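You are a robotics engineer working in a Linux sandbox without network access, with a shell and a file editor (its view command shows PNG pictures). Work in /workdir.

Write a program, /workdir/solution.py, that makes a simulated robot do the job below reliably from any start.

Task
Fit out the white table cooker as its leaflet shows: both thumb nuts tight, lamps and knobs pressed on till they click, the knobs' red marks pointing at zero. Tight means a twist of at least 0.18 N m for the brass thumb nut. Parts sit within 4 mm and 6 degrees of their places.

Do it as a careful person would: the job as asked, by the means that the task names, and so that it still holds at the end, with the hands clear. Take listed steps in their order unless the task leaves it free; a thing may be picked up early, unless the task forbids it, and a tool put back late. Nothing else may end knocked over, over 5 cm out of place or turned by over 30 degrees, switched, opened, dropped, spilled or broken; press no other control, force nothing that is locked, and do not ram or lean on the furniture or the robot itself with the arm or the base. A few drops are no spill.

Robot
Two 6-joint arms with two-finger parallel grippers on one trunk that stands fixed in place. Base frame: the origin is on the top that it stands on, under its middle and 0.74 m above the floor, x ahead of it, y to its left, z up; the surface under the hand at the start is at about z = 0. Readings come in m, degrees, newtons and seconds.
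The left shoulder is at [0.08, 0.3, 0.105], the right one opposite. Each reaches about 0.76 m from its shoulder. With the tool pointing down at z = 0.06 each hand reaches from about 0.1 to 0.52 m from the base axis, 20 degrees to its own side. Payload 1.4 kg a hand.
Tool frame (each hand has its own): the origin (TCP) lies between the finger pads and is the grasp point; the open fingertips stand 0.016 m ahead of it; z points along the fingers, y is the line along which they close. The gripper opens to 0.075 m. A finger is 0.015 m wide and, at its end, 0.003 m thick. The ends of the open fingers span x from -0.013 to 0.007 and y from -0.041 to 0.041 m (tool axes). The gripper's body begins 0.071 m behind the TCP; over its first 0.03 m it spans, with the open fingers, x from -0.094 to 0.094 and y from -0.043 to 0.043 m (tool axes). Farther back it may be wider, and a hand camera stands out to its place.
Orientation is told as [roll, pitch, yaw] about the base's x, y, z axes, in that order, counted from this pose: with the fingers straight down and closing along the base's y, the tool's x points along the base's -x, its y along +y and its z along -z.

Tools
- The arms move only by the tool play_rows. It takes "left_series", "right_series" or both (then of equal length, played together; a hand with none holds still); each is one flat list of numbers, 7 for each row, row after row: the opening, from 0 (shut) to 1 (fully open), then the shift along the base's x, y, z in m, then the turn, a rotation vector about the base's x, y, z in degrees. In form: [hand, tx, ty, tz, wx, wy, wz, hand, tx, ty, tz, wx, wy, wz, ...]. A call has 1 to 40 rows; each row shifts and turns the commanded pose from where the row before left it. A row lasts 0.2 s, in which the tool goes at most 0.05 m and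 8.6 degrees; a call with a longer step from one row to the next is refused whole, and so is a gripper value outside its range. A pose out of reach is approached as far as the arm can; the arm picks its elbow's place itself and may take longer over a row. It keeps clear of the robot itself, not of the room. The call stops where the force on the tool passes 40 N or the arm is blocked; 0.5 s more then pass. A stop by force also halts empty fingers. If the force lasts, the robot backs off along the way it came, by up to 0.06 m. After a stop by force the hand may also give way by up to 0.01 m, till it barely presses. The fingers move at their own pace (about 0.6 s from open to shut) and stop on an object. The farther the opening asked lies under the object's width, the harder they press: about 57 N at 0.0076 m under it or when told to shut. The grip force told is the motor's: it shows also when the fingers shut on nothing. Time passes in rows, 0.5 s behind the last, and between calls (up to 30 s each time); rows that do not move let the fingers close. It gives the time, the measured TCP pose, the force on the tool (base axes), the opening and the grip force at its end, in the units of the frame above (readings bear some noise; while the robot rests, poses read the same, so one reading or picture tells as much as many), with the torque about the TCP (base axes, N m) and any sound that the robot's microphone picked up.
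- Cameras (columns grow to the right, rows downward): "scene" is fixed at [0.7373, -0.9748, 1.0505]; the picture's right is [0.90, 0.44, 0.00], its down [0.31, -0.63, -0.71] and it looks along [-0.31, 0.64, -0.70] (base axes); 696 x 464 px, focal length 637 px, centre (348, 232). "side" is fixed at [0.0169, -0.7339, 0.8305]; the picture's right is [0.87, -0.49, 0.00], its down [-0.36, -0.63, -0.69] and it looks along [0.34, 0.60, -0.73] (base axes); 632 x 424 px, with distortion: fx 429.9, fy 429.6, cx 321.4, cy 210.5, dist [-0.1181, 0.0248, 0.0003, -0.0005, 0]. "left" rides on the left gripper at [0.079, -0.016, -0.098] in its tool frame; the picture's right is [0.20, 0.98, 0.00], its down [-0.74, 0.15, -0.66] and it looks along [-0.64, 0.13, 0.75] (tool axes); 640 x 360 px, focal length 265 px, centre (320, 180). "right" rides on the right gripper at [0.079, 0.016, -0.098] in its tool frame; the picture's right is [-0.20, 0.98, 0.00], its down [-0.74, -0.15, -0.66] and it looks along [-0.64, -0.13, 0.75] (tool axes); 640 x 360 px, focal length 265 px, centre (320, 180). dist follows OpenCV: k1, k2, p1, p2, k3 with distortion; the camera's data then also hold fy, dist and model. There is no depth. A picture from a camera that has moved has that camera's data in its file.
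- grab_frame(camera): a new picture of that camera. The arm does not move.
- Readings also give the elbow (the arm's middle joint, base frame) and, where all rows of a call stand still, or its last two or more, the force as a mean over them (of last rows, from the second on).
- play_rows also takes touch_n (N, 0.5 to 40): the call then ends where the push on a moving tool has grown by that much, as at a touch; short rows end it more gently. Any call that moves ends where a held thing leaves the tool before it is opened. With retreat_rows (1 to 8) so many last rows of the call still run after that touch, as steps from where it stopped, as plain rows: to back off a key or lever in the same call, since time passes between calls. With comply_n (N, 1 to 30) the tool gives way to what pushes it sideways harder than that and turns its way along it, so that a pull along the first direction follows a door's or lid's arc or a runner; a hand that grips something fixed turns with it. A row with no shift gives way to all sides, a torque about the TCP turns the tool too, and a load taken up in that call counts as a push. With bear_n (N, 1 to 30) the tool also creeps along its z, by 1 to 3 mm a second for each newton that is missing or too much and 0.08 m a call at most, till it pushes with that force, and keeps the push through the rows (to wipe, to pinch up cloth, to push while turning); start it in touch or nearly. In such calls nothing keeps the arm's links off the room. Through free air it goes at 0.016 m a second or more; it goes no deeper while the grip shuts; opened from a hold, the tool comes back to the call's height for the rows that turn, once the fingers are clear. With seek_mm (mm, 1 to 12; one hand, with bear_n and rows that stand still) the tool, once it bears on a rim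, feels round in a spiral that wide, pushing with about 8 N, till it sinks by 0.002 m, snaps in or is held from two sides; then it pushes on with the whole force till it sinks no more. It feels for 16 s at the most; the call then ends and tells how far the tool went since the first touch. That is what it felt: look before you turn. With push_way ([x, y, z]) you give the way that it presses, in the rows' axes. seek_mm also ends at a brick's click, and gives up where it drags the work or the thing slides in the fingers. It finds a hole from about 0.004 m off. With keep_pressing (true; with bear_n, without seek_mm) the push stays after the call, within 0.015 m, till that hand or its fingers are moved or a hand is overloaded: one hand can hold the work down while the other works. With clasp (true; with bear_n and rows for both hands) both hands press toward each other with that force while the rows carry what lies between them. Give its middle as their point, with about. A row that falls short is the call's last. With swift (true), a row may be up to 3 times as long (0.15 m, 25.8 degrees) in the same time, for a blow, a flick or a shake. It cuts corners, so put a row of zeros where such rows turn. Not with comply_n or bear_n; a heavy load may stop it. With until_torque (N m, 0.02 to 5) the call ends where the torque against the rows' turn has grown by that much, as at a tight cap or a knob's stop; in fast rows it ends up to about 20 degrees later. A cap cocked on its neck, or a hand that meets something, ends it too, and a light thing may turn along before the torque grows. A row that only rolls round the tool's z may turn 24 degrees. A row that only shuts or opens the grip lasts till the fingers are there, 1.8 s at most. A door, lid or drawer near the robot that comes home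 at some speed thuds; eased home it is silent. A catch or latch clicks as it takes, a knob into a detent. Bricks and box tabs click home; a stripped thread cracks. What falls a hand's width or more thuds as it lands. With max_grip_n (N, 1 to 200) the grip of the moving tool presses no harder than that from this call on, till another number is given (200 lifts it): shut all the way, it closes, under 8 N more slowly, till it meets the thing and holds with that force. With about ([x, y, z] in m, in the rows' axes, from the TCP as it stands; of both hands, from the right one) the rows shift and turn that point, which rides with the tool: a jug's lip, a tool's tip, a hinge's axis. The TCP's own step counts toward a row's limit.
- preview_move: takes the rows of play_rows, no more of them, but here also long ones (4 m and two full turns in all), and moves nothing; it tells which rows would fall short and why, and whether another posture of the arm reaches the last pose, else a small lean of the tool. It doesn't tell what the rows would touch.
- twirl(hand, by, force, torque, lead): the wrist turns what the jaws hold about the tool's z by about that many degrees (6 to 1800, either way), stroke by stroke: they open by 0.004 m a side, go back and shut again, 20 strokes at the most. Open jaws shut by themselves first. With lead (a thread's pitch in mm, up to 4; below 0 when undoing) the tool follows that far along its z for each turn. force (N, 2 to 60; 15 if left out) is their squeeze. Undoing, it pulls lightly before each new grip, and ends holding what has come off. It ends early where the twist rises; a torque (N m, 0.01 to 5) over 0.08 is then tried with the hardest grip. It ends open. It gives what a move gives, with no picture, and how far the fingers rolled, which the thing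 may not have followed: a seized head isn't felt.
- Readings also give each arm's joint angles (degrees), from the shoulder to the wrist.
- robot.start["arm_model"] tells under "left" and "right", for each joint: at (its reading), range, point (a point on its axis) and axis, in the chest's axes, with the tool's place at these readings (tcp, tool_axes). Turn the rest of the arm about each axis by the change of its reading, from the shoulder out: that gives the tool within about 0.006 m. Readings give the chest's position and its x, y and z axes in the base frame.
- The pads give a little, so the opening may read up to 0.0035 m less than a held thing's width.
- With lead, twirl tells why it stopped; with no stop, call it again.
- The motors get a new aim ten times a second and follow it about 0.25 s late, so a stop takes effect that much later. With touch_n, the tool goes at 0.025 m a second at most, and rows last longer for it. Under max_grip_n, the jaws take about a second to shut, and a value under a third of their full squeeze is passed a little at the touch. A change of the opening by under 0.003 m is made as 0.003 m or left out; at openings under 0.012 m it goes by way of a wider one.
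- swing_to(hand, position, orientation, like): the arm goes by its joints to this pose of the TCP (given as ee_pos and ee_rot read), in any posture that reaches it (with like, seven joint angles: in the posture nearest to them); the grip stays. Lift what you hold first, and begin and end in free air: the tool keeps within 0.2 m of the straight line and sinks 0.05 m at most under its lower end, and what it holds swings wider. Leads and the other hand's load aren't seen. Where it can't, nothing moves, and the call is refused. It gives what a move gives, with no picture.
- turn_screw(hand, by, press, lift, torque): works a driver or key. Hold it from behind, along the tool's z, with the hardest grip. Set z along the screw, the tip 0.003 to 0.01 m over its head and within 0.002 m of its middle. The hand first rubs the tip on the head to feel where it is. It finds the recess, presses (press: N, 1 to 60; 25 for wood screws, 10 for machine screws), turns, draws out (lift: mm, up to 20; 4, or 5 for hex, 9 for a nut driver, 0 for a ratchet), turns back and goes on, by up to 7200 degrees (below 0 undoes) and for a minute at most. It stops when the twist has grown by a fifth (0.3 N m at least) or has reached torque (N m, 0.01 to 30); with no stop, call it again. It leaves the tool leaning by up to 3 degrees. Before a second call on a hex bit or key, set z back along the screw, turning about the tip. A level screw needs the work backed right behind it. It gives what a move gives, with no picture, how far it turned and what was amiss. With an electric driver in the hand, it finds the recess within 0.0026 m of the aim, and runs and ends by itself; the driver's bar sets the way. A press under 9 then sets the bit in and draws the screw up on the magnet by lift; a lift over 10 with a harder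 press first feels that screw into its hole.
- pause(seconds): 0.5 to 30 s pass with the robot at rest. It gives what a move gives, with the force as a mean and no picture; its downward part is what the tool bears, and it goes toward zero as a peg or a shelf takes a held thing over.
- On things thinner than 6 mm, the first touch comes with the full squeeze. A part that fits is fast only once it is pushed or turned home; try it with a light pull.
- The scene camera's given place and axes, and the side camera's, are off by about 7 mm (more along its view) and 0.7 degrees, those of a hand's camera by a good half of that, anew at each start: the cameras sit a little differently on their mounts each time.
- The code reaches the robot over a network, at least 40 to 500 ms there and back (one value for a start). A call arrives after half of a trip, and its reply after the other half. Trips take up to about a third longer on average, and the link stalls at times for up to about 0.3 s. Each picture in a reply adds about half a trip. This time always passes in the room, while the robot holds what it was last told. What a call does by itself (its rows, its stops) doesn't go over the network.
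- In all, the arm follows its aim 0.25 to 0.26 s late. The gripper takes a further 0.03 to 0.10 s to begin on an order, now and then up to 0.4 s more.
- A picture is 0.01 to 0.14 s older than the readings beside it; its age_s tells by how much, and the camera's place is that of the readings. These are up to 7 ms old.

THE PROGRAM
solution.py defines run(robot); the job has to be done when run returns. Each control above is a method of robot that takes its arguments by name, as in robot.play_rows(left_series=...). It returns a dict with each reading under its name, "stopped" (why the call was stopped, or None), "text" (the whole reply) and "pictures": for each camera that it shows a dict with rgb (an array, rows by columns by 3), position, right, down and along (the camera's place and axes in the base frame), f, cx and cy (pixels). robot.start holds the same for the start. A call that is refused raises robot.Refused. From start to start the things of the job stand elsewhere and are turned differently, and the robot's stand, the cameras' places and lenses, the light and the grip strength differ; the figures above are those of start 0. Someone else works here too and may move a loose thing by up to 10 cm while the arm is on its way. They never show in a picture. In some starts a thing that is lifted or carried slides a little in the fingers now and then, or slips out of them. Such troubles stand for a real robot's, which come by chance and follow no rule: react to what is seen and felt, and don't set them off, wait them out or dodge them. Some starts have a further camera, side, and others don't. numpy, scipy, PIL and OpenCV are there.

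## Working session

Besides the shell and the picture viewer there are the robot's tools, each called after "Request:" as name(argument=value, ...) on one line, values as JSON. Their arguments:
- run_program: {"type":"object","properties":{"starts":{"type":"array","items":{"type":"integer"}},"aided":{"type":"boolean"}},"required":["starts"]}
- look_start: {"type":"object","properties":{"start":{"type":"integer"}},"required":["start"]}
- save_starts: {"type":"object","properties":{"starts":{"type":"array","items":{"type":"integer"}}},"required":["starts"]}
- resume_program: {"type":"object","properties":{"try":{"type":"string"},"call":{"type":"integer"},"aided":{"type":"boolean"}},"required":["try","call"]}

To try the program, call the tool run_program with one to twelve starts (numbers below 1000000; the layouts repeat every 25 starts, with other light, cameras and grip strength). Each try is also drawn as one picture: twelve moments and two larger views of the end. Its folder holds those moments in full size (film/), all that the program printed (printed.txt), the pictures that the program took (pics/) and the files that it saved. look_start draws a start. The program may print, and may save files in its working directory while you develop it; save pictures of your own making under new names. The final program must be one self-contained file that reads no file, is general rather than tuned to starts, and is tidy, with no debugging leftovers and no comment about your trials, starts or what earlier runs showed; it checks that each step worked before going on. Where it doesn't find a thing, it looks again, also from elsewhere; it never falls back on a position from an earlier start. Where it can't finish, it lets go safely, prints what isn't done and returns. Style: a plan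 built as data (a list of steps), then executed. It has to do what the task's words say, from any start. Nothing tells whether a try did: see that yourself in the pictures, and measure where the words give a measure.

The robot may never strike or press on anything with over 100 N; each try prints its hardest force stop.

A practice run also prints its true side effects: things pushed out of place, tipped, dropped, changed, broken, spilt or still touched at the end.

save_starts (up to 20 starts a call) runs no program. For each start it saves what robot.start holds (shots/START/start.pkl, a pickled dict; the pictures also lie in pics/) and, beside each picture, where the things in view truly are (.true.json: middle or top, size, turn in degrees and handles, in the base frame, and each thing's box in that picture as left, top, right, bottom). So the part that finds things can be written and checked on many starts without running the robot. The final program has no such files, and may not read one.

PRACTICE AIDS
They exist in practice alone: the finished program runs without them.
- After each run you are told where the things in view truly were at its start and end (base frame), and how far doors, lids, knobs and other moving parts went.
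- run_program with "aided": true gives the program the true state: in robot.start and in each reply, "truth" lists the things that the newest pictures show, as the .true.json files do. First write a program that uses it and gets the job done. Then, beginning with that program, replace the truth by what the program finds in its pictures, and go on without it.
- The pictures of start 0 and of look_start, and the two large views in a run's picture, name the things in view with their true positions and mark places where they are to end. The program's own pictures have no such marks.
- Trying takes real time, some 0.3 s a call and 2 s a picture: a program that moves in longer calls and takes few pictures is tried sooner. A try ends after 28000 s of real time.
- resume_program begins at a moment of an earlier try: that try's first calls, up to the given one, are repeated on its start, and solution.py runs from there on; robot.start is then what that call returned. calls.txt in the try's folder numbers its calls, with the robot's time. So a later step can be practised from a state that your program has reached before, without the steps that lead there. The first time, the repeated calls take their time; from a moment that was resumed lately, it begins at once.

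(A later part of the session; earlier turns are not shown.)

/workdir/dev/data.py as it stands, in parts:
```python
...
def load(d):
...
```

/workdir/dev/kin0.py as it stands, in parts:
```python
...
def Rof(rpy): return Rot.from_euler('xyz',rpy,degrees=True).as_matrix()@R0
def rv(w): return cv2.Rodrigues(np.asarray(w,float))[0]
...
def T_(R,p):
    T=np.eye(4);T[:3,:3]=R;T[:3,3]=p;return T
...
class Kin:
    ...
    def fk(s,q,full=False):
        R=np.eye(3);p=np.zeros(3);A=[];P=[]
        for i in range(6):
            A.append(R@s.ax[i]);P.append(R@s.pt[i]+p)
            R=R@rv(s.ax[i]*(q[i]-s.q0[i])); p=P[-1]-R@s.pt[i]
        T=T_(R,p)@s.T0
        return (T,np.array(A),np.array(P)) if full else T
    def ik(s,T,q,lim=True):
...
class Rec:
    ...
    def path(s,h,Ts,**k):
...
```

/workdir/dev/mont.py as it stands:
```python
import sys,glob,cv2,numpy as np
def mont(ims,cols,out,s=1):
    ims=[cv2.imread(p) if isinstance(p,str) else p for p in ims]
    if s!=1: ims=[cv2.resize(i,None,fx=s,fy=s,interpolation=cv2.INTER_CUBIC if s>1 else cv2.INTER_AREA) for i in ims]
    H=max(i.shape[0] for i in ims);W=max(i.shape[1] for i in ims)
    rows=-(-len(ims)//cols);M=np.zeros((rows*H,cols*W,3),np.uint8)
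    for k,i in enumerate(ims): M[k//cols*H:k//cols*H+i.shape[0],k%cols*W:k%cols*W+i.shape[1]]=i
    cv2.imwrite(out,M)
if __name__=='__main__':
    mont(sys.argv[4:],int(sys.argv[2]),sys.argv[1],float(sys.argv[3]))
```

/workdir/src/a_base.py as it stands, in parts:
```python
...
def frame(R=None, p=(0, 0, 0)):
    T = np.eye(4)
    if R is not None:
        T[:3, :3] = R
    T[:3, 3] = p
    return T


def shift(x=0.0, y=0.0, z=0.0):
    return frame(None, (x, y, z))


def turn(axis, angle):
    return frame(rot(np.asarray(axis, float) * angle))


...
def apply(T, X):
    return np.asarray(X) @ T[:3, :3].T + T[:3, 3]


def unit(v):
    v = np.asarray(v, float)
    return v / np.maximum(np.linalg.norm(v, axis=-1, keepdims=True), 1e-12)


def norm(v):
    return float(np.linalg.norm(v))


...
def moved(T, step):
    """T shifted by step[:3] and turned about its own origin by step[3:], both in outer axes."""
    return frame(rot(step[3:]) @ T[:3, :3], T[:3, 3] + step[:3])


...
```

```bash
cd /workdir; export OMP_NUM_THREADS=1; cat > /tmp/a.py <<'E'
import sys; sys.path.insert(0,'/workdir/dev')
from data import *
np.set_printoptions(precision=2,suppress=True,linewidth=170)
L=[];TT=[];QQ=[]
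for d in ['runs/005_start0']+[f'runs/006_start{s}' for s in (0,1,3,5,8,11)]:
    log=pickle.load(open(d+'/log.pkl','rb'));st=log[0][2];kin={h:Kin(st,h) for h in('left','right')}
    cmd={h:T_(Rof(st[h+'_ee_rot']),st[h+'_ee_pos']) for h in kin};l=[];tt=[]
    for n,k,r in log[1:]:
        if n!='play_rows': continue
        for h in kin:
            if h+'_series' not in k: continue
            for row in np.reshape(k[h+'_series'],(-1,7)): cmd[h]=T_(rv(np.radians(row[4:]))@cmd[h][:3,:3],cmd[h][:3,3]+row[1:4])
            q=np.radians(np.array(r[h+'_joint angles'])[J]);qc,_=kin[h].ik(cmd[h],q,False);qm,_=kin[h].ik(T_(Rof(r[h+'_ee_rot']),r[h+'_ee_pos']),q,False)
            T,A,P=kin[h].fk(qm,True);tau=np.cross(A,T[:3,3]-P)@np.array(r[h+'_contact_force'])+A@np.array(r[h+'_moment'])
            l.append(qc-qm);tt.append(tau)
    l=np.array(l);tt=np.array(tt)
    print(d,' | '.join('%6.1f %5.2f (%.2f)'%(*np.polyfit(l[:,i],tt[:,i],1),np.std(tt[:,i]-np.polyval(np.polyfit(l[:,i],tt[:,i],1),l[:,i]))) for i in range(6)))
print(r['text'])
E
python3 /tmp/a.py; python3 dev/fric.py | tail -32
```

```text
runs/005_start0   -6.5 -0.03 (0.15) |    8.1  0.02 (0.15) |  -24.3 -0.02 (0.22) |    8.0 -0.01 (0.20) |    0.2  0.01 (0.09) |   -1.1 -0.00 (0.03)
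runs/006_start0  -12.3 -0.03 (0.13) |   13.5  0.09 (0.21) |  -30.6  0.10 (0.41) |    4.9  0.11 (0.36) |    2.1  0.01 (0.10) |   -2.5 -0.00 (0.06)
runs/006_start1   -0.5 -0.05 (0.19) |   12.8  0.05 (0.16) |  -35.5  0.04 (0.30) |   -3.9  0.08 (0.38) |   -2.5  0.01 (0.08) |   -1.9 -0.01 (0.05)
runs/006_start3  -10.3 -0.02 (0.19) |   10.4  0.09 (0.16) |  -24.5  0.09 (0.32) |   19.3  0.07 (0.28) |    0.4  0.00 (0.08) |   -2.5 -0.01 (0.04)
runs/006_start5   -7.1 -0.02 (0.21) |    8.6 -0.00 (0.16) |  -28.6 -0.07 (0.29) |   19.6  0.01 (0.27) |   -0.5  0.01 (0.10) |   -2.8  0.00 (0.05)
runs/006_start8   -3.8  0.04 (0.18) |   15.0  0.10 (0.21) |  -25.8  0.09 (0.41) |   15.2  0.14 (0.38) |   -1.9 -0.03 (0.10) |   -3.8  0.01 (0.06)
runs/006_start11    3.6  0.02 (0.16) |   11.8  0.05 (0.18) |  -24.6  0.03 (0.41) |   24.3  0.09 (0.33) |   -4.7 -0.01 (0.07) |   -2.2  0.00 (0.05)
taken
[35.48 16.91 93.5  70.3  89.16  5.48] [ 34.98  -8.29  20.   -11.5   -0.34   4.88] [ 0.49 -0.81  0.64 -0.54  0.84  0.49]
[35.61 16.94 93.49 70.29 89.11  5.46] [-0.05  0.02 -0.02 -0.1   0.   -0.  ] [ 0.16 -0.48  0.2  -0.42  0.89  0.31]
[35.48 16.92 93.49 70.3  89.11  5.43] [-0.04 -0.    0.01 -0.01 -0.    0.01] [ 0.1  -0.11 -0.27 -0.33  0.89  0.15]
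[35.38 16.99 93.2  70.32 89.17  5.38] [-0.02  0.06 -0.27  0.01  0.06 -0.02] [ 0.01  0.18 -0.45 -0.24  0.83  0.01]
[35.6  16.9  93.22 70.29 89.18  5.45] [-0.01 -0.02 -0.    0.02  0.   -0.06] [-0.02 -0.09  0.   -0.32  0.82  0.13]
[35.68 16.92 93.21 70.21 89.68  5.48] [-0.03  0.01  0.   -0.01  0.2  -0.03] [ 0.1  -0.46  0.47 -0.34  0.32  0.3 ]
[35.77 16.92 93.47 70.2  89.72  5.62] [ 0.07 -0.    0.09  0.01 -0.01  0.01] [ 0.2  -0.82  0.67 -0.44  0.28  0.35]
[36.02 16.59 94.02 70.08 89.72  5.82] [ 0.02 -0.13  0.33 -0.1  -0.01  0.02] [ 0.14 -0.84  0.57 -0.42  0.29  0.35]
[36.19 16.01 94.6  69.98 89.72  5.99] [ 0.2  -0.32  0.34 -0.12  0.    0.2 ] [ 0.17 -0.62  0.45 -0.42  0.28  0.37]
[36.08 16.04 94.61 69.9  89.72  5.98] [-0.11 -0.01  0.02 -0.01  0.   -0.01] [-0.12  0.07 -0.46 -0.14  0.28 -0.01]
[36.21 16.12 94.36 70.01 89.72  6.01] [ 0.03  0.02 -0.15  0.03  0.    0.03] [ 0.03  0.24 -0.55 -0.17  0.28  0.23]
[36.37 16.14 93.95 70.   89.7   6.17] [ 0.1   0.05 -0.16  0.01  0.01  0.1 ] [ 0.13  0.48 -0.48 -0.08  0.3   0.33]
[36.76 16.27 93.66 70.   89.7   6.56] [ 0.18  0.06 -0.03  0.07 -0.01  0.18] [ 0.01  0.61 -0.53 -0.01  0.3   0.21]
[36.58 16.19 93.72 69.97 89.71  6.48] [-0.1  -0.07  0.06 -0.04  0.01 -0.  ] [-0.08  0.43 -0.25 -0.06  0.29  0.02]
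[36.5  16.22 93.69 69.98 89.71  6.5 ] [-0.01 -0.01  0.01  0.05 -0.   -0.01] [-0.26  0.14  0.12 -0.14  0.29 -0.26]
[36.3  16.24 93.67 69.93 89.71  6.35] [-0.1  0.  -0.   0.  -0.  -0.1] [-0.34 -0.14  0.47 -0.16  0.29 -0.39]
[36.08 16.21 93.79 69.89 89.71  6.18] [-0.11 -0.03  0.11 -0.03  0.   -0.06] [-0.38 -0.36  0.69 -0.2   0.29 -0.48]
[35.8  16.17 94.24 69.88 89.79  5.9 ] [-0.18 -0.03  0.23 -0.1  -0.   -0.13] [-0.38 -0.58  0.56 -0.27  0.22 -0.48]
[36.01 16.21 94.18 70.01 89.78  5.96] [ 0.15 -0.   -0.02  0.02  0.    0.05] [-0.04 -0.11 -0.04 -0.24  0.22  0.01]
0 left  0.17(0.18) -0.32(0.20) |  0.64(0.25) -0.68(0.22) |  0.42(0.16) -0.56(0.46) |  0.47(0.31) -0.38(0.33) |  0.24(0.19) -0.40(0.17) |  0.41(0.17) -0.39(0.24)
0 right  0.33(0.15) -0.26(0.14) |  0.62(0.16) -0.75(0.39) |  0.42(0.33) -0.53(0.56) |  0.37(0.35) -0.44(0.31) |  0.43(0.13) -0.49(0.10) |  0.47(0.26) -0.35(0.14)
1 left  0.21(0.13) -0.19(0.11) |  0.69(0.17) -0.56(0.33) |  0.44(0.29) -0.74(0.23) |  0.62(0.13) -0.30(0.27) |  0.26(0.09) -0.38(0.17) |  0.47(0.14) -0.42(0.15)
1 right  0.22(0.09) -0.23(0.17) |  0.67(0.20) -0.48(0.30) |  0.47(0.35) -0.62(0.41) |  0.20(0.34) -0.36(0.24) |  0.54(0.07) -0.42(0.15) |  0.39(0.15) -0.54(0.17)
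3 left  0.12(0.15) -0.29(0.26) |  0.87(0.30) -0.52(0.19) |  0.58(0.33) -0.98(0.48) |  0.49(0.22) -0.21(0.31) |  0.27(0.13) -0.42(0.14) |  0.30(0.23) -0.47(0.28)
3 right  0.24(0.15) -0.22(0.13) |  0.50(0.23) -0.58(0.19) |  0.79(0.20) -0.41(0.39) |  0.21(0.22) -0.43(0.29) |  0.42(0.15) -0.42(0.13) |  0.32(0.14) -0.40(0.25)
5 left  0.21(0.10) -0.28(0.08) |  0.69(0.25) -0.57(0.17) |  0.44(0.17) -0.72(0.34) |  0.48(0.29) -0.48(0.15) |  0.46(0.14) -0.34(0.15) |  0.30(0.14) -0.49(0.22)
5 right  0.29(0.08) -0.30(0.10) |  0.71(0.16) -0.51(0.11) |  0.41(0.20) -0.80(0.17) |  0.51(0.11) -0.34(0.16) |  0.45(0.12) -0.39(0.14) |  0.48(0.18) -0.38(0.11)
8 left  0.25(0.10) -0.28(0.24) |  0.75(0.42) -0.65(0.22) |  0.48(0.29) -0.68(0.79) |  0.48(0.53) -0.51(0.23) |  0.44(0.10) -0.34(0.13) |  0.36(0.22) -0.33(0.25)
8 right  0.30(0.08) -0.14(0.16) |  0.63(0.26) -0.83(0.26) |  0.57(0.34) -0.72(0.37) |  0.44(0.23) -0.31(0.25) |  0.34(0.08) -0.45(0.15) |  0.44(0.15) -0.36(0.17)
11 left  0.35(0.19) -0.28(0.12) |  0.86(0.48) -0.66(0.25) |  0.57(0.22) -0.88(0.57) |  0.41(0.20) -0.27(0.20) |  0.59(0.18) -0.60(0.07) |  0.43(0.21) -0.38(0.27)
11 right  0.29(0.14) -0.18(0.18) |  0.84(0.25) -0.72(0.24) |  0.52(0.35) -0.72(0.40) |  0.25(0.22) -0.29(0.09) |  0.41(0.19) -0.39(0.12) |  0.37(0.13) -0.46(0.11)
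```

```bash
cd /workdir; df -h . | tail -1; cat > src/b_arm.py <<'E'


# ------------------------------------------------------------------------------------------------
# Arm geometry, and the errors that lie between its readings and its true pose
# ------------------------------------------------------------------------------------------------

DOWN = np.diag([-1.0, 1.0, -1.0])
JOINT_LOW = np.array([-140, -88, -88, -178, -88, -118]) * DEG
JOINT_HIGH = np.array([140, 118, 85, -2, 88, 118]) * DEG
SHOULDER_OUT, UPPER_ARM, FOREARM, FOREARM_RISE, WRIST_DROP = 0.02, 0.264, 0.245, 0.06, 0.074
WRIST_TO_TCP = np.array([0.044, 0.0, 0.1663])
LINK_MASS = (1.47, 0.98, 0.47, 0.4, 0.75)


def about_axis(k, angle):
    """Rotation matrices about coordinate axis k, for an array of angles."""
    R = np.zeros(np.shape(angle) + (3, 3))
    i, j = (k + 1) % 3, (k + 2) % 3
    R[..., k, k] = 1
    R[..., i, i] = R[..., j, j] = np.cos(angle)
    R[..., j, i] = np.sin(angle)
    R[..., i, j] = -R[..., j, i]
    return R


class Arm:
    """Joint angles are as the motors read them; true poses are in the frame of the work."""

    BASE, OFFSET, SAG, PLAY, MOUNT = slice(0, 6), slice(6, 12), slice(12, 18), slice(18, 24), slice(24, 30)
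    TYPICAL = np.r_[np.zeros(18), np.array([-0.146, 0, 0, 0, 0, 0]) * DEG, np.zeros(6)]
    SPREAD = np.r_[0.02, 0.02, 0.01, np.array([1.2, 1.2, 4]) * DEG, np.full(6, 2.2 * DEG),
                   np.array([0.001, 0.05, 0.05, 0.4, 0.5, 1.3]) * DEG, np.full(6, 0.08 * DEG),
                   np.full(3, 4 * MM), np.full(3, 0.35 * DEG)]

    def __init__(self, shoulder, mount):
        self.shoulder, self.mount_drawn = np.array(shoulder), mount
        self.error = self.TYPICAL.copy()

    def chain(self, q):
        """Tool frames as read, with the point and axis of each joint, for an array of postures."""
        q = np.asarray(q)
        pitch = np.cumsum(q[..., 1:4], -1)
        heading = about_axis(2, q[..., 0])
        upper, fore, wrist = (heading @ about_axis(1, pitch[..., k]) for k in range(3))
        roll = wrist @ about_axis(0, q[..., 4])
        first = self.shoulder + 0 * heading[..., 0]
        second = first + SHOULDER_OUT * heading[..., 0]
        third = second + UPPER_ARM * upper[..., 2]
        fourth = third + FOREARM * fore[..., 0] + FOREARM_RISE * fore[..., 2]
        centre = fourth - WRIST_DROP * wrist[..., 2]
        T = np.zeros(q.shape[:-1] + (4, 4))
        T[..., :3, :3] = roll @ about_axis(2, q[..., 5]) @ DOWN
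        T[..., :3, 3] = centre + T[..., :3, :3] @ WRIST_TO_TCP
        T[..., 3, 3] = 1
        across = heading[..., 1]
        return (T, np.stack([first, second, third, fourth, centre, centre], -2),
                np.stack([heading[..., 2], across, across, across, wrist[..., 0], roll[..., 2]], -2))

    def solve(self, T):
        """Joint angles for an array of tool frames as read; NaN beyond the arm's length."""
        R = T[..., :3, :3]
        centre = T[..., :3, 3] - R @ WRIST_TO_TCP - self.shoulder
        heading = np.arctan2(centre[..., 1], centre[..., 0])
        M = about_axis(2, -heading) @ R @ DOWN
        pitch = np.arctan2(M[..., 0, 2], M[..., 2, 2])
        out = np.hypot(centre[..., 0], centre[..., 1]) - SHOULDER_OUT + WRIST_DROP * np.sin(pitch)
        up = centre[..., 2] + WRIST_DROP * np.cos(pitch)
        fore = math.hypot(FOREARM, FOREARM_RISE)
        cosine = (out ** 2 + up ** 2 - UPPER_ARM ** 2 - fore ** 2) / (2 * UPPER_ARM * fore)
        bend = np.arccos(np.where(np.abs(cosine) < 1, cosine, np.nan))
        lean = np.arctan2(out, up) - np.arctan2(fore * np.sin(bend), UPPER_ARM + fore * np.cos(bend))
        elbow = bend - math.atan2(FOREARM, FOREARM_RISE)
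        return np.stack([heading, lean, elbow, pitch - lean - elbow, -np.arcsin(np.clip(M[..., 1, 2], -1, 1)),
                         np.arctan2(M[..., 1, 0], M[..., 1, 1])], -1)

    def weight_torque(self, q):
        T, points, axes = self.chain(q)
        middles = [points[..., 1:3, :].mean(-2), points[..., 2:4, :].mean(-2), points[..., 4, :], points[..., 4, :],
                   T[..., :3, 3] + T[..., :3, :3] @ np.array([-0.03, 0, -0.1])]
        torque = np.zeros(np.shape(q))
        for link, (mass, middle) in enumerate(zip(LINK_MASS, middles)):
            lever = middle[..., None, :] - points
            torque[..., :link + 2] += 9.81 * mass * (lever[..., 0] * axes[..., 1]
                                                     - lever[..., 1] * axes[..., 0])[..., :link + 2]
        return torque

    def bend(self, q, way):
        return self.error[self.OFFSET] + self.error[self.SAG] * self.weight_torque(q) + self.error[self.PLAY] * way

    @property
    def base(self):
        return moved(frame(None, self.shoulder), self.error[self.BASE]) @ frame(None, -self.shoulder)

    @property
    def mount(self):
        return moved(self.mount_drawn, self.error[self.MOUNT])

    def tool(self, q, way=0):
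        """True tool frames; way tells in which sense each joint moved last."""
        return self.base @ self.chain(q + self.bend(q, way))[0]

    def posture(self, T, way=0):
        """Joint readings at which the tool truly is at T."""
        q = self.solve(inv(self.base) @ T)
        return q - self.bend(q - self.error[self.OFFSET], way)

    def jacobian(self, q, point=None):
        """Shift of a point (the TCP by default) and turn of the tool, for each joint's turn."""
        T, points, axes = self.chain(q)
        spot = T[:3, 3] if point is None else apply(T, point)
        return np.vstack([np.cross(axes, spot - points).T, axes.T])

    def camera_slopes(self, q, way):
        """The true camera frame and its change with each of the errors."""
        true = q + self.bend(q, way)
        base, T = self.base, self.tool(q, way)
        C = T @ self.mount
        by_base = np.eye(6)
        by_base[:3, 3:] = np.cross(np.eye(3), C[:3, 3] - apply(base, self.shoulder)).T
        by_joint = np.kron(np.eye(2), base[:3, :3]) @ self.jacobian(true, self.mount[:3, 3])
        return C, np.hstack([by_base, by_joint, by_joint * self.weight_torque(q), by_joint * way,
                             np.kron(np.eye(2), T[:3, :3])])

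    def calibrate(self, sightings, mount=None):
        """Fits the errors to (q, way, camera frame, information) and to (mount frame, information)."""
        for _ in range(5):
            H = np.diag(self.SPREAD ** -2.0)
            g = H @ (self.TYPICAL - self.error)
            for q, way, seen, information in sightings:
                C, slopes = self.camera_slopes(q, way)
                H += slopes.T @ information @ slopes
                g += slopes.T @ information @ gap(seen, C)
            if mount:
                H[self.MOUNT, self.MOUNT] += mount[1]
                g[self.MOUNT] += mount[1] @ gap(mount[0], self.mount)
            self.error = self.error + np.linalg.solve(H, g)
        self.doubt = np.linalg.inv(H)


def room_in_joints(q):
    """How far the joints are from their limits, for an array of postures."""
    return np.nan_to_num(np.minimum(q - JOINT_LOW, JOINT_HIGH - q), nan=-1).min(-1)
E
cat > dev/lib.py <<'E'
# loads the src modules into one namespace
import sys,glob,pickle,json,time,os; sys.path.insert(0,'/workdir/dev')
from mont import mont
for _f in sorted(glob.glob('/workdir/src/[a-z]_*.py')): exec(compile(open(_f).read(),_f,'exec'))
np.set_printoptions(precision=3,suppress=True,linewidth=170)
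def bgr(i): return np.ascontiguousarray(i[...,::-1])
E
cat > /tmp/a.py <<'E'
import sys; sys.path.insert(0,'/workdir/dev')
from lib import *
import data
st,kin,V=data.load('runs/006_start3')
for h,sg in(('left',1),('right',-1)):
  A=Arm([0.06,0.3*sg,0.105],np.eye(4))
  for v in [v for v in V if v['h']==h][::5]:
    r=v['r'];T=frame(data.Rof(r[h+'_ee_rot']),r[h+'_ee_pos']);q=A.solve(T)
    print(np.degrees(q),np.degrees(v['q']),np.abs(gap(A.chain(q)[0],T)).max()<1e-9)
  M=[inv(frame(data.Rof(v['r'][h+'_ee_rot']),v['r'][h+'_ee_pos']))@v['C'] for v in V if v['h']==h]
  np.set_printoptions(precision=5);print(np.mean(M,0));np.set_printoptions(precision=2)
for s in range(0,25,3):
  st=pickle.load(open(f'shots/{s}/start.pkl','rb'));print({k:v for k,v in st['pictures']['left'].items() if k!='rgb'},st['pictures']['left']['rgb'].shape)
E
OMP_NUM_THREADS=1 python3 /tmp/a.py
```

```text
/dev/vda        252G  2.6G   79G   4% /
[ -0.5192  24.8177 -14.7627  -9.4594  -0.4065   0.6192] [ 0.5 24.8 75.3 80.5 89.6  0.6] True
[ -9.8959  30.3175 -21.0539  -9.7455  -0.2403  -4.7039] [ 9.9 30.3 68.9 80.3 89.8 -4.7] True
[-49.9645  19.7991  -8.0377 -17.4235  16.1101 -11.7957] [ 50.   19.8  82.   72.5 106.1 -11.8] True
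[-15.9159  17.1286  -1.8906 -18.3515 -10.7676  53.1373] [15.9 17.2 88.1 71.7 79.2 53.2] True
[-56.8871  13.9394  -4.4131  -9.3286  -4.8864 -43.2247] [ 56.9  14.   85.5  80.7  85.1 -43.2] True
[[ 0.20214 -0.73938 -0.64223  0.07859]
 [ 0.97935  0.15271  0.13243 -0.01685]
 [ 0.00015 -0.65574  0.75499 -0.09829]
 [ 0.       0.       0.       1.     ]]
[  0.5   25.5  -16.42  -8.28   0.41  -0.4 ] [ 0.5 25.5 73.6 81.7 89.6  0.4] True
[  9.7   30.68 -21.43  -9.62   0.33   4.6 ] [ 9.7 30.7 68.5 80.5 89.6 -4.6] True
[ 37.28  26.98 -17.42  -6.65  -6.76 -30.41] [37.3 27.  72.6 83.3 96.7 30.4] True
[ 18.1    8.42   5.51 -15.91  27.01  55.97] [ 18.1   8.4  95.6  74.1  62.9 -55.9] True
[ 24.17  15.24  -0.9  -16.48  16.02 -18.18] [24.2 15.3 89.1 73.5 74.  18.2] True
[[-0.20369 -0.73881 -0.64239  0.07866]
 [ 0.97903 -0.15417 -0.13313  0.01604]
 [-0.00068 -0.65604  0.75472 -0.09751]
 [ 0.       0.       0.       1.     ]]
{'position': array([0.32, 0.28, 0.23]), 'right': array([-0.2 ,  0.98, -0.  ]), 'down': array([0.74, 0.16, 0.65]), 'along': array([ 0.64,  0.13, -0.76]), 'f': 264.7, 'cx': 320.0, 'cy': 180.0, 'age_s': 0.039} (360, 640, 3)
{'position': array([0.32, 0.28, 0.22]), 'right': array([-0.2 ,  0.98, -0.  ]), 'down': array([0.75, 0.16, 0.65]), 'along': array([ 0.63,  0.13, -0.76]), 'f': 264.7, 'cx': 320.0, 'cy': 180.0, 'age_s': 0.031} (360, 640, 3)
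{'position': array([0.32, 0.28, 0.23]), 'right': array([-0.2 ,  0.98, -0.01]), 'down': array([0.74, 0.16, 0.65]), 'along': array([ 0.64,  0.13, -0.76]), 'f': 264.7, 'cx': 320.0, 'cy': 180.0, 'age_s': 0.029} (360, 640, 3)
{'position': array([0.32, 0.28, 0.22]), 'right': array([-0.2 ,  0.98, -0.  ]), 'down': array([0.75, 0.16, 0.64]), 'along': array([ 0.63,  0.13, -0.76]), 'f': 264.7, 'cx': 320.0, 'cy': 180.0, 'age_s': 0.024} (360, 640, 3)
{'position': array([0.32, 0.28, 0.22]), 'right': array([-0.2 ,  0.98, -0.01]), 'down': array([0.75, 0.16, 0.65]), 'along': array([ 0.63,  0.13, -0.76]), 'f': 264.7, 'cx': 320.0, 'cy': 180.0, 'age_s': 0.04} (360, 640, 3)
{'position': array([0.32, 0.28, 0.22]), 'right': array([-0.2 ,  0.98, -0.01]), 'down': array([0.74, 0.16, 0.65]), 'along': array([ 0.64,  0.13, -0.76]), 'f': 264.7, 'cx': 320.0, 'cy': 180.0, 'age_s': 0.023} (360, 640, 3)
{'position': array([0.32, 0.28, 0.23]), 'right': array([-0.2 ,  0.98, -0.  ]), 'down': array([0.74, 0.16, 0.65]), 'along': array([ 0.64,  0.13, -0.76]), 'f': 264.7, 'cx': 320.0, 'cy': 180.0, 'age_s': 0.038} (360, 640, 3)
{'position': array([0.32, 0.28, 0.22]), 'right': array([-0.2 ,  0.98, -0.01]), 'down': array([0.75, 0.16, 0.64]), 'along': array([ 0.63,  0.13, -0.76]), 'f': 264.7, 'cx': 320.0, 'cy': 180.0, 'age_s': 0.115} (360, 640, 3)
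{'position': array([0.32, 0.28, 0.21]), 'right': array([-0.2 ,  0.98, -0.01]), 'down': array([0.74, 0.16, 0.65]), 'along': array([ 0.64,  0.13, -0.76]), 'f': 264.7, 'cx': 320.0, 'cy': 180.0, 'age_s': 0.045} (360, 640, 3)
```

```bash
cd /workdir; cat > dev/rec.py <<'E'
# logging wrapper round the robot (development only)
import pickle,cv2,numpy as np,time
class Log:
    def __init__(s,robot,path='log.pkl'):
        s._r=robot;s.start=robot.start;s.Refused=robot.Refused;s._f=open(path,'wb');s.n=0;s._put('start',{},robot.start)
    def _put(s,n,k,r):
        r=dict(r)
        if 'pictures' in r: r['pictures']={c:{**p,'rgb':cv2.imencode('.png',np.asarray(p['rgb']),[cv2.IMWRITE_PNG_COMPRESSION,1])[1]} for c,p in r['pictures'].items()}
        pickle.dump((n,k,r),s._f);s._f.flush()
    def note(s,**k): s._put('note',k,{})
    def __getattr__(s,n):
        def f(**k):
            try: r=getattr(s._r,n)(**k)
            except s.Refused as e: s._put(n,k,{'refused':str(e)});raise
            s.n+=1;s._put(n,k,r);return r
        return f
def read(d,pics=True):
    out=[]
    with open(d+'/log.pkl','rb') as f:
        while True:
            try: n,k,r=pickle.load(f)
            except Exception: break
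            if pics:
                for p in r.get('pictures',{}).values(): p['rgb']=cv2.imdecode(p['rgb'],1)
            out.append((n,k,r))
    return out
E
cat > dev/hand0.py <<'E'
from lib import *
from rec import Log,read
LAG=np.array([0.24,0.66,0.58,0.38,0.40,0.40])*DEG;BIAS=np.array([0,0,-.08,0,0,0])*DEG
def readpose(r,h): return frame(Rotation.from_euler('xyz',r[h+'_ee_rot'],degrees=True).as_matrix()@DOWN,r[h+'_ee_pos'])
def campose(p): return frame(Rotation.from_matrix(np.c_[p['right'],p['down'],p['along']]).as_matrix(),p['position'])
class H0:
    def __init__(s,robot,h):
        s.robot,s.h=robot,h;s.sg=1 if h=='left' else -1
        s.arm=Arm([.06,.3*s.sg,.105],inv(readpose(robot.start,h))@campose(robot.start['pictures'][h]))
        s.read(robot.start);s.sent=s.q.copy();s.way=np.zeros(6);s.g=1
    def read(s,r): s.r=r;s.T=readpose(r,s.h);s.q=s.arm.solve(s.T)
    def play(s,aims,**k):
        Ts=s.arm.chain(np.array([s.sent,*aims]))[0];rows=[]
        for a,b in zip(Ts,Ts[1:]):
            d=gap(b,a);rows.append([s.g,*d[:3],*d[3:]/DEG])
        for i in range(0,len(rows),40):
            r=s.robot.play_rows(**{s.h+'_series':[float(x) for row in rows[i:i+40] for x in row]},**k);s.read(r)
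            if r['stopped'] or any('reach' in a for a in r): print('!!',r['stopped'],[r[a] for a in r if 'reach' in a])
        s.sent=aims[-1]
    def follow(s,Q,pace=1,**k):
        Q=np.array([s.q,*Q]);Ts=s.arm.chain(Q)[0]
        L=np.r_[0,np.cumsum([max(norm(d[:3])/.036,norm(d[3:])/(6*DEG))+1e-6 for d in map(gap,Ts[1:],Ts)])]
        at=0;aims=[];last=s.q;step=0
        while at<L[-1]:
            step=min(pace,step+.35,.06+.5*(L[-1]-at));at=min(L[-1],at+step)
            q=np.array([np.interp(at,L,Q[:,j]) for j in range(6)])
            mv=np.abs(q-last)>.03*DEG;s.way=np.where(mv,np.sign(q-last),s.way);last=np.where(mv,q,last)
            aims.append(q+s.way*LAG+BIAS)
        s.play(aims,**k)
    def goq(s,q,**k): s.follow(s.q+(q-s.q)*np.linspace(0,1,12)[1:,None],**k)
    def go(s,T,**k):
        q=s.arm.solve(T)
        if room_in_joints(q)<.02: print('unreach',s.h,T[:3,3],np.degrees(q));return False
        s.goq(q,**k);return True
    def line(s,T,**k):
        d=gap(T,s.T);s.follow(s.arm.solve(np.array([moved(s.T,d*t) for t in np.linspace(0,1,12)[1:]])),**k)
    def nudge(s,T,f=1.):
        e=s.arm.solve(T)-s.q;slack=s.sent-s.q-BIAS;mv=np.abs(e)>.025*DEG;w=np.sign(e)
        aim=np.where(mv,s.q+e+BIAS+w*np.maximum(LAG*f,slack*w),s.sent);s.way=np.where(mv,w,s.way)
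        s.play([(aim+s.sent)/2,aim])
    def grip(s,g): s.g=g;s.play([s.sent]*2)
    def pic(s,tag=''):
        s.robot.note(tag=tag,h=s.h,way=s.way.copy());return s.robot.grab_frame(camera=s.h)
def pose(p,yaw=0,tilt=(0,0)): return frame(rot([tilt[0]*DEG,tilt[1]*DEG,0])@rot(EZ*yaw*DEG)@DOWN,p)
def lookposes(H,target,n,rng,dist=(.13,.2),zmin=.09,px=(120,520,40,170),avoid=None):
    out=[]
    for i in range(40000):
        R=rot(np.r_[rng.normal(0,.35,2),0])@rot(EZ*rng.uniform(-3.1,3.1))@DOWN
        C=frame(R)@H.arm.mount;d=unit([(rng.uniform(*px[:2])-320)/265,(rng.uniform(*px[2:])-180)/265,1])
        T=frame(R,np.array(target)-C[:3,3]-C[:3,:3]@d*rng.uniform(*dist));q=H.arm.solve(T)
        if room_in_joints(q)<.05: continue
        P=apply(T,[[0,.04,.016],[0,-.04,.016],[.11,.04,-.09],[.11,-.04,-.09],[-.095,.05,-.07],[-.095,-.05,-.07]])
        if P[:,2].min()<zmin-.016: continue
        pts=np.vstack([P,H.arm.chain(q)[1][2:],(T@H.arm.mount)[:3,3]])
        if (np.hypot(pts[:,0],pts[:,1])<.11).any() or pts[:,0].min()<.02: continue
        out.append(q)
        if len(out)==n: break
    return sorted(out,key=lambda q:q[5])
def safe(H,q,z=.075):
    def low(a,b): 
        Ts=H.arm.chain(a+(b-a)*np.linspace(0,1,12)[:,None])[0]
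        return min(apply(T,[[0,.04,.016],[0,-.04,.016],[.11,0,-.09],[-.095,0,-.07]])[:,2].min() for T in Ts[1:-1])
    if low(H.q,q)<z-.01:
        m=(H.q+q)/2;m[1]-=.2;H.goq(m)
    H.goq(q)
E
cat > solution.py <<'E'
import sys; sys.path.insert(0,'/workdir/dev')
from hand0 import *
def run(robot):
    robot=Log(robot);rng=np.random.default_rng(3);Hs={h:H0(robot,h) for h in HANDS}
    for h,H in Hs.items():
        sg=H.sg
        for t in [(.42,.1*sg,0),(.25,0,0),(.44,.17*sg,.02),(.4,0,0)]:
            for q in lookposes(H,t,2,rng,dist=(.17,.23),zmin=.1): safe(H,q);H.pic('pan')
        H.go(pose([.25,.08*sg,.11],-60*sg,(0,0)))
        for g in(1,.8,.6,.4,.2,0):
            H.grip(g);H.pic('finger')
        H.go(pose([.2,.12*sg,.12],-20*sg,(0,20)))
        for g in(0,.3,.7,1):
            H.grip(g);H.pic('finger')
        for t in [(.131,.15*sg,.027),(.131,.08*sg,.027),(.131,0,.027)]:
            for q in lookposes(H,t,3,rng,dist=(.14,.2),zmin=.085): safe(H,q);H.pic('panel')
        for t in ([(.2,-.345,.03),(.14,-.345,.02),(.44,-.265,.03),(.40,-.38,.01)] if sg<0 else [(.36,.27,.01),(.38,.38,.01),(.45,.36,.02),(.43,.25,.015)]):
            for q in lookposes(H,t,4,rng,dist=(.11,.16),zmin=.085): safe(H,q);H.pic('parts')
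        # settling
        for i in range(6):
            T=pose([rng.uniform(.25,.42),sg*rng.uniform(.05,.17),.085],-sg*rng.uniform(0,90))
            H.go(shift(z=.02)@T);H.line(T,pace=.5);es=[]
            for k in range(6): es.append(norm(gap(T,H.T)[:3])/MM);robot.note(tag='settle',T=T);H.nudge(T,[.8,1][i%2])
            e2=[]
            for k in range(1,6): H.nudge(shift(z=-.002*k)@T,[.8,1][i%2]);e2.append(norm(gap(T,H.T)[:2])/MM)
            print(h,np.round(es,2),np.round(e2,2))
        safe(H,np.radians([0,10,0,-12,0,0]))
    # each hand seen by the other
    L,R=Hs['left'],Hs['right']
    for A,B in((L,R),(R,L)):
        A.go(pose([.3,.12*A.sg,.13],0));
        for yaw in(0,-70*A.sg,-140*A.sg):
            A.go(pose([.3,.12*A.sg,.13],yaw))
            B.go(pose([.3,.2*B.sg,.17],-90*B.sg,(-30*B.sg,0)));robot.note(tag='other',T=A.T);B.pic('other')
        safe(B,np.radians([0,10,0,-12,0,0]));safe(A,np.radians([0,10,0,-12,0,0]))
    robot.grab_frame(camera='scene')
E
cat > /tmp/a.py <<'E'
import sys; sys.path.insert(0,'/workdir/dev')
from hand0 import *
for sg in(1,-1):
  A=Arm([.06,.3*sg,.105],np.eye(4))
  for T in [pose([.25,.08*sg,.11],-60*sg),pose([.2,.12*sg,.12],-20*sg,(0,20)),pose([.3,.12*sg,.13],-140*sg),pose([.3,.12*sg,.13],0),pose([.3,.2*sg,.17],-90*sg,(-30*sg,0))]: print(np.degrees(A.solve(T)))
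E
OMP_NUM_THREADS=1 python3 /tmp/a.py
```

```text
[-50.601  13.588   2.743 -16.331  -0.     -9.399]
[-39.605  12.127   8.402  -4.864 -12.594  17.866]
[-45.275   4.546   8.731 -13.277  -0.    -94.725]
[-32.367  14.067  -2.4   -11.667  -0.     32.367]
[-12.897  -6.942  11.037 -11.439 -29.169 -75.19 ]
[ 50.601  13.588   2.743 -16.331  -0.      9.399]
[ 39.605  12.127   8.402  -4.864  12.594 -17.866]
[ 45.275   4.546   8.731 -13.277  -0.     94.725]
[ 32.367  14.067  -2.4   -11.667  -0.    -32.367]
[ 12.897  -6.942  11.037 -11.439  29.169  75.19 ]
```

Request:
run_program(starts=[27,39,37])

```text
start 27: the program ran to its end; ended at 532 s after 327 calls; force stops 0; side effects: none; picture: runs/007_start27/film.png
truly, at the start (base frame, m): table cooker pan middle [0.326, -0.01, 0.027], turned 90.0 degrees; support spring middle [0.46, -0.434, 0.018], turned 17.0 degrees; support spring middle [0.486, -0.239, 0.01], turned 45.0 degrees; support spring middle [0.404, -0.236, 0.01], turned 44.0 degrees; cooker element middle [0.229, -0.345, 0.023], turned 180.0 degrees; energy regulator middle [0.469, 0.433, 0.032], turned -150.0 degrees; support spring middle [0.467, -0.336, 0.018], turned -89.0 degrees; support spring middle [0.348, -0.377, 0.018], turned 158.0 degrees; support spring middle [0.485, -0.392, 0.01], turned -46.0 degrees; cooker element middle [0.229, 0.33, 0.023], turned 180.0 degrees; energy regulator middle [0.449, 0.328, 0.032], turned 90.0 degrees; porcelain terminal block middle [0.486, 0.24, 0.016], turned 166.0 degrees; suppressor capacitor middle [0.407, 0.248, 0.019], turned 90.0 degrees; control panel middle [0.131, -0.01, 0.026], turned 90.0 degrees; brass thumb nut middle [0.359, 0.244, 0.015], turned -90.0 degrees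; control knob middle [0.392, 0.348, 0.017], turned 130.0 degrees
truly, at the end (base frame, m): table cooker pan middle [0.326, -0.01, 0.027], turned 90.0 degrees; support spring middle [0.46, -0.434, 0.018], turned 17.0 degrees; support spring middle [0.486, -0.239, 0.01], turned 45.0 degrees; support spring middle [0.404, -0.236, 0.01], turned 44.0 degrees; cooker element middle [0.229, -0.345, 0.023], turned 180.0 degrees; energy regulator middle [0.469, 0.433, 0.032], turned -150.0 degrees; support spring middle [0.467, -0.336, 0.018], turned -89.0 degrees; support spring middle [0.348, -0.377, 0.018], turned 158.0 degrees; support spring middle [0.485, -0.392, 0.01], turned -46.0 degrees; cooker element middle [0.229, 0.33, 0.023], turned 180.0 degrees; energy regulator middle [0.449, 0.328, 0.032], turned 90.0 degrees; porcelain terminal block middle [0.486, 0.24, 0.016], turned 166.0 degrees; suppressor capacitor middle [0.407, 0.248, 0.019], turned 90.0 degrees; control panel middle [0.131, -0.01, 0.026], turned 90.0 degrees; brass thumb nut middle [0.359, 0.244, 0.015], turned -90.0 degrees; control knob middle [0.392, 0.348, 0.017], turned 130.0 degrees
left [0.92 1.   0.8  1.48 2.82 3.69] [0.71 0.29 0.57 0.37 1.01]
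left [1.45 1.45 1.68 1.82 1.09 1.  ] [1.06 0.78 1.09 1.82 0.17]
left [2.54 2.17 0.6  1.97 0.35 0.43] [0.93 0.26 0.35 0.78 0.33]
left [2.81 1.81 1.62 1.78 1.97 0.52] [1.64 1.41 0.91 1.31 0.58]
left [1.59 1.13 0.73 0.59 0.66 1.76] [0.82 0.53 0.26 1.17 1.03]
left [2.49 0.44 0.58 1.62 2.29 1.07] [0.83 0.79 0.52 0.51 0.77]
right [3.61 3.23 2.25 1.26 0.9  0.73] [0.71 1.   1.44 0.9  1.46]
right [1.81 1.73 0.95 0.89 0.51 1.88] [1.03 1.48 1.49 0.78 0.74]
unreach right [ 0.39  -0.051  0.105] [ 35.282  46.003 -45.284  -0.719  -0.    -16.585]
right [1.86 1.57 3.82 1.48 1.5  3.5 ] [2.17 2.03 1.53 0.47 1.63]
right [1.41 2.66 1.17 1.46 2.5  2.44] [2.04 2.43 2.06 1.9  2.37]
right [2.38 2.91 1.31 1.36 2.64 1.13] [0.59 1.01 2.6  0.86 3.52]
right [2.79 2.44 0.89 1.79 0.91 2.76] [1.39 1.63 1.76 1.51 1.79]

start 39: the program ran to its end; ended at 538 s after 328 calls; force stops 0; side effects: none; picture: runs/007_start39/film.png
truly, at the start (base frame, m): table cooker pan middle [0.326, -0.01, 0.027], turned 90.0 degrees; support spring middle [0.361, -0.455, 0.01], turned 89.0 degrees; support spring middle [0.493, -0.316, 0.007], turned 90.0 degrees; support spring middle [0.394, -0.388, 0.018], turned -104.0 degrees; cooker element middle [0.229, -0.345, 0.023], turned 180.0 degrees; energy regulator middle [0.486, 0.396, 0.029], turned -103.0 degrees; support spring middle [0.407, -0.444, 0.018], turned -131.0 degrees; support spring middle [0.43, -0.355, 0.018], turned 57.0 degrees; support spring middle [0.349, -0.235, 0.01], turned 87.0 degrees; cooker element middle [0.23, 0.33, 0.023], turned -178.0 degrees; energy regulator middle [0.45, 0.336, 0.032], turned 92.0 degrees; porcelain terminal block middle [0.46, 0.262, 0.018], turned 92.0 degrees; suppressor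 capacitor middle [0.403, 0.278, 0.019], turned 173.0 degrees; control panel middle [0.129, -0.004, 0.026], turned 92.0 degrees; brass thumb nut middle [0.424, 0.224, 0.01], turned -111.0 degrees; control knob middle [0.381, 0.359, 0.017], turned 92.0 degrees
truly, at the end (base frame, m): table cooker pan middle [0.326, -0.01, 0.027], turned 90.0 degrees; support spring middle [0.361, -0.455, 0.01], turned 89.0 degrees; support spring middle [0.493, -0.316, 0.007], turned 90.0 degrees; support spring middle [0.394, -0.388, 0.018], turned -104.0 degrees; cooker element middle [0.229, -0.345, 0.023], turned 180.0 degrees; energy regulator middle [0.486, 0.396, 0.029], turned -103.0 degrees; support spring middle [0.407, -0.444, 0.018], turned -131.0 degrees; support spring middle [0.43, -0.355, 0.018], turned 57.0 degrees; support spring middle [0.349, -0.235, 0.01], turned 87.0 degrees; cooker element middle [0.23, 0.33, 0.023], turned -178.0 degrees; energy regulator middle [0.45, 0.336, 0.032], turned 92.0 degrees; porcelain terminal block middle [0.46, 0.262, 0.018], turned 92.0 degrees; suppressor capacitor middle [0.403, 0.278, 0.019], turned 173.0 degrees; control panel middle [0.129, -0.004, 0.026], turned 92.0 degrees; brass thumb nut middle [0.424, 0.224, 0.01], turned -111.0 degrees; control knob middle [0.381, 0.359, 0.017], turned 92.0 degrees
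left [0.64 0.53 3.04 0.56 0.99 0.37] [0.45 1.54 0.44 1.27 0.72]
left [1.29 1.22 2.48 2.   1.   3.77] [2.   1.25 1.43 1.17 0.65]
left [2.31 1.62 1.99 2.13 0.7  1.63] [0.73 0.88 0.88 0.69 0.96]
left [2.32 2.85 1.41 1.68 2.19 3.37] [2.04 0.47 1.69 0.93 1.94]
left [1.58 1.36 1.43 1.42 1.31 1.6 ] [0.36 0.45 0.91 1.31 0.63]
left [2.31 1.1  2.21 1.9  1.05 0.59] [0.8  0.4  0.91 0.93 0.52]
right [2.33 1.28 0.76 4.18 4.8  1.45] [2.21 0.91 0.12 1.02 1.14]
right [1.92 1.11 0.84 1.6  1.7  1.14] [1.85 0.95 0.89 1.03 1.67]
unreach right [ 0.39  -0.051  0.105] [ 35.282  46.003 -45.284  -0.719  -0.    -16.585]
right [0.98 0.47 1.43 2.45 2.61 3.37] [1.1  1.31 0.88 0.85 0.68]
right [2.62 2.9  1.06 3.1  3.42 2.85] [1.59 1.53 1.97 0.22 1.29]
right [1.53 3.78 3.13 2.21 2.26 3.62] [1.97 1.04 2.07 1.3  1.86]
right [2.02 2.41 2.64 1.31 1.4  1.39] [2.38 2.77 2.11 2.32 2.67]

start 37: the program ran to its end; ended at 518 s after 329 calls; force stops 0; side effects: none; picture: runs/007_start37/film.png
truly, at the start (base frame, m): table cooker pan middle [0.326, -0.01, 0.027], turned 90.0 degrees; support spring middle [0.353, -0.327, 0.018], turned 10.0 degrees; support spring middle [0.493, -0.379, 0.007], turned 88.0 degrees; support spring middle [0.43, -0.228, 0.007], turned -1.0 degrees; cooker element middle [0.229, -0.345, 0.023], turned 180.0 degrees; energy regulator middle [0.45, 0.43, 0.032], turned -176.0 degrees; support spring middle [0.349, -0.406, 0.018], turned -146.0 degrees; support spring middle [0.484, -0.413, 0.01], turned -98.0 degrees; support spring middle [0.442, -0.403, 0.018], turned -174.0 degrees; cooker element middle [0.229, 0.33, 0.023], turned 180.0 degrees; energy regulator middle [0.487, 0.319, 0.029], turned -107.0 degrees; porcelain terminal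 block middle [0.456, 0.254, 0.018], turned 90.0 degrees; suppressor capacitor middle [0.292, 0.451, 0.008], turned 170.0 degrees; control panel middle [0.131, -0.01, 0.026], turned 90.0 degrees; brass thumb nut middle [0.399, 0.251, 0.015], turned 14.0 degrees; control knob middle [0.381, 0.354, 0.017], turned 90.0 degrees
truly, at the end (base frame, m): table cooker pan middle [0.326, -0.01, 0.027], turned 90.0 degrees; support spring middle [0.353, -0.327, 0.018], turned 10.0 degrees; support spring middle [0.493, -0.379, 0.007], turned 88.0 degrees; support spring middle [0.43, -0.228, 0.007], turned -1.0 degrees; cooker element middle [0.229, -0.345, 0.023], turned 180.0 degrees; energy regulator middle [0.45, 0.43, 0.032], turned -176.0 degrees; support spring middle [0.349, -0.406, 0.018], turned -146.0 degrees; support spring middle [0.484, -0.413, 0.01], turned -98.0 degrees; support spring middle [0.442, -0.403, 0.018], turned -174.0 degrees; cooker element middle [0.229, 0.33, 0.023], turned 180.0 degrees; energy regulator middle [0.487, 0.319, 0.029], turned -107.0 degrees; porcelain terminal block middle [0.456, 0.254, 0.018], turned 90.0 degrees; suppressor capacitor middle [0.292, 0.451, 0.008], turned 170.0 degrees; control panel middle [0.131, -0.01, 0.026], turned 90.0 degrees; brass thumb nut middle [0.399, 0.251, 0.015], turned 14.0 degrees; control knob middle [0.381, 0.354, 0.017], turned 90.0 degrees
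left [1.16 1.88 1.41 2.39 1.42 1.52] [0.37 0.97 1.54 0.44 0.79]
left [0.68 1.47 1.64 0.31 4.1  2.19] [0.17 1.43 0.66 0.56 1.56]
left [1.04 0.47 2.53 1.61 1.54 2.5 ] [0.5  0.23 0.48 0.18 0.55]
left [1.41 0.75 0.92 0.6  1.87 1.87] [1.46 0.34 0.8  0.91 0.39]
left [1.09 0.89 0.5  1.61 1.19 0.5 ] [0.63 1.35 0.09 0.97 1.12]
left [0.83 1.85 1.53 1.46 0.72 2.27] [1.45 0.31 1.4  0.23 0.31]
right [0.39 2.23 2.48 2.8  0.79 1.77] [1.68 1.07 0.06 0.65 0.39]
right [1.26 0.85 2.26 1.58 1.44 2.26] [1.66 0.9  1.37 1.85 0.41]
right [0.94 1.37 0.99 1.68 2.54 1.24] [1.69 0.6  0.53 1.44 1.56]
right [1.57 1.68 3.02 1.88 1.73 2.29] [0.94 1.75 0.5  0.65 0.75]
right [0.44 1.6  2.17 0.57 1.41 2.32] [0.87 1.1  0.11 1.72 0.33]
right [1.03 2.21 1.15 1.67 1.39 0.77] [1.44 1.04 1.62 0.21 0.76]
```

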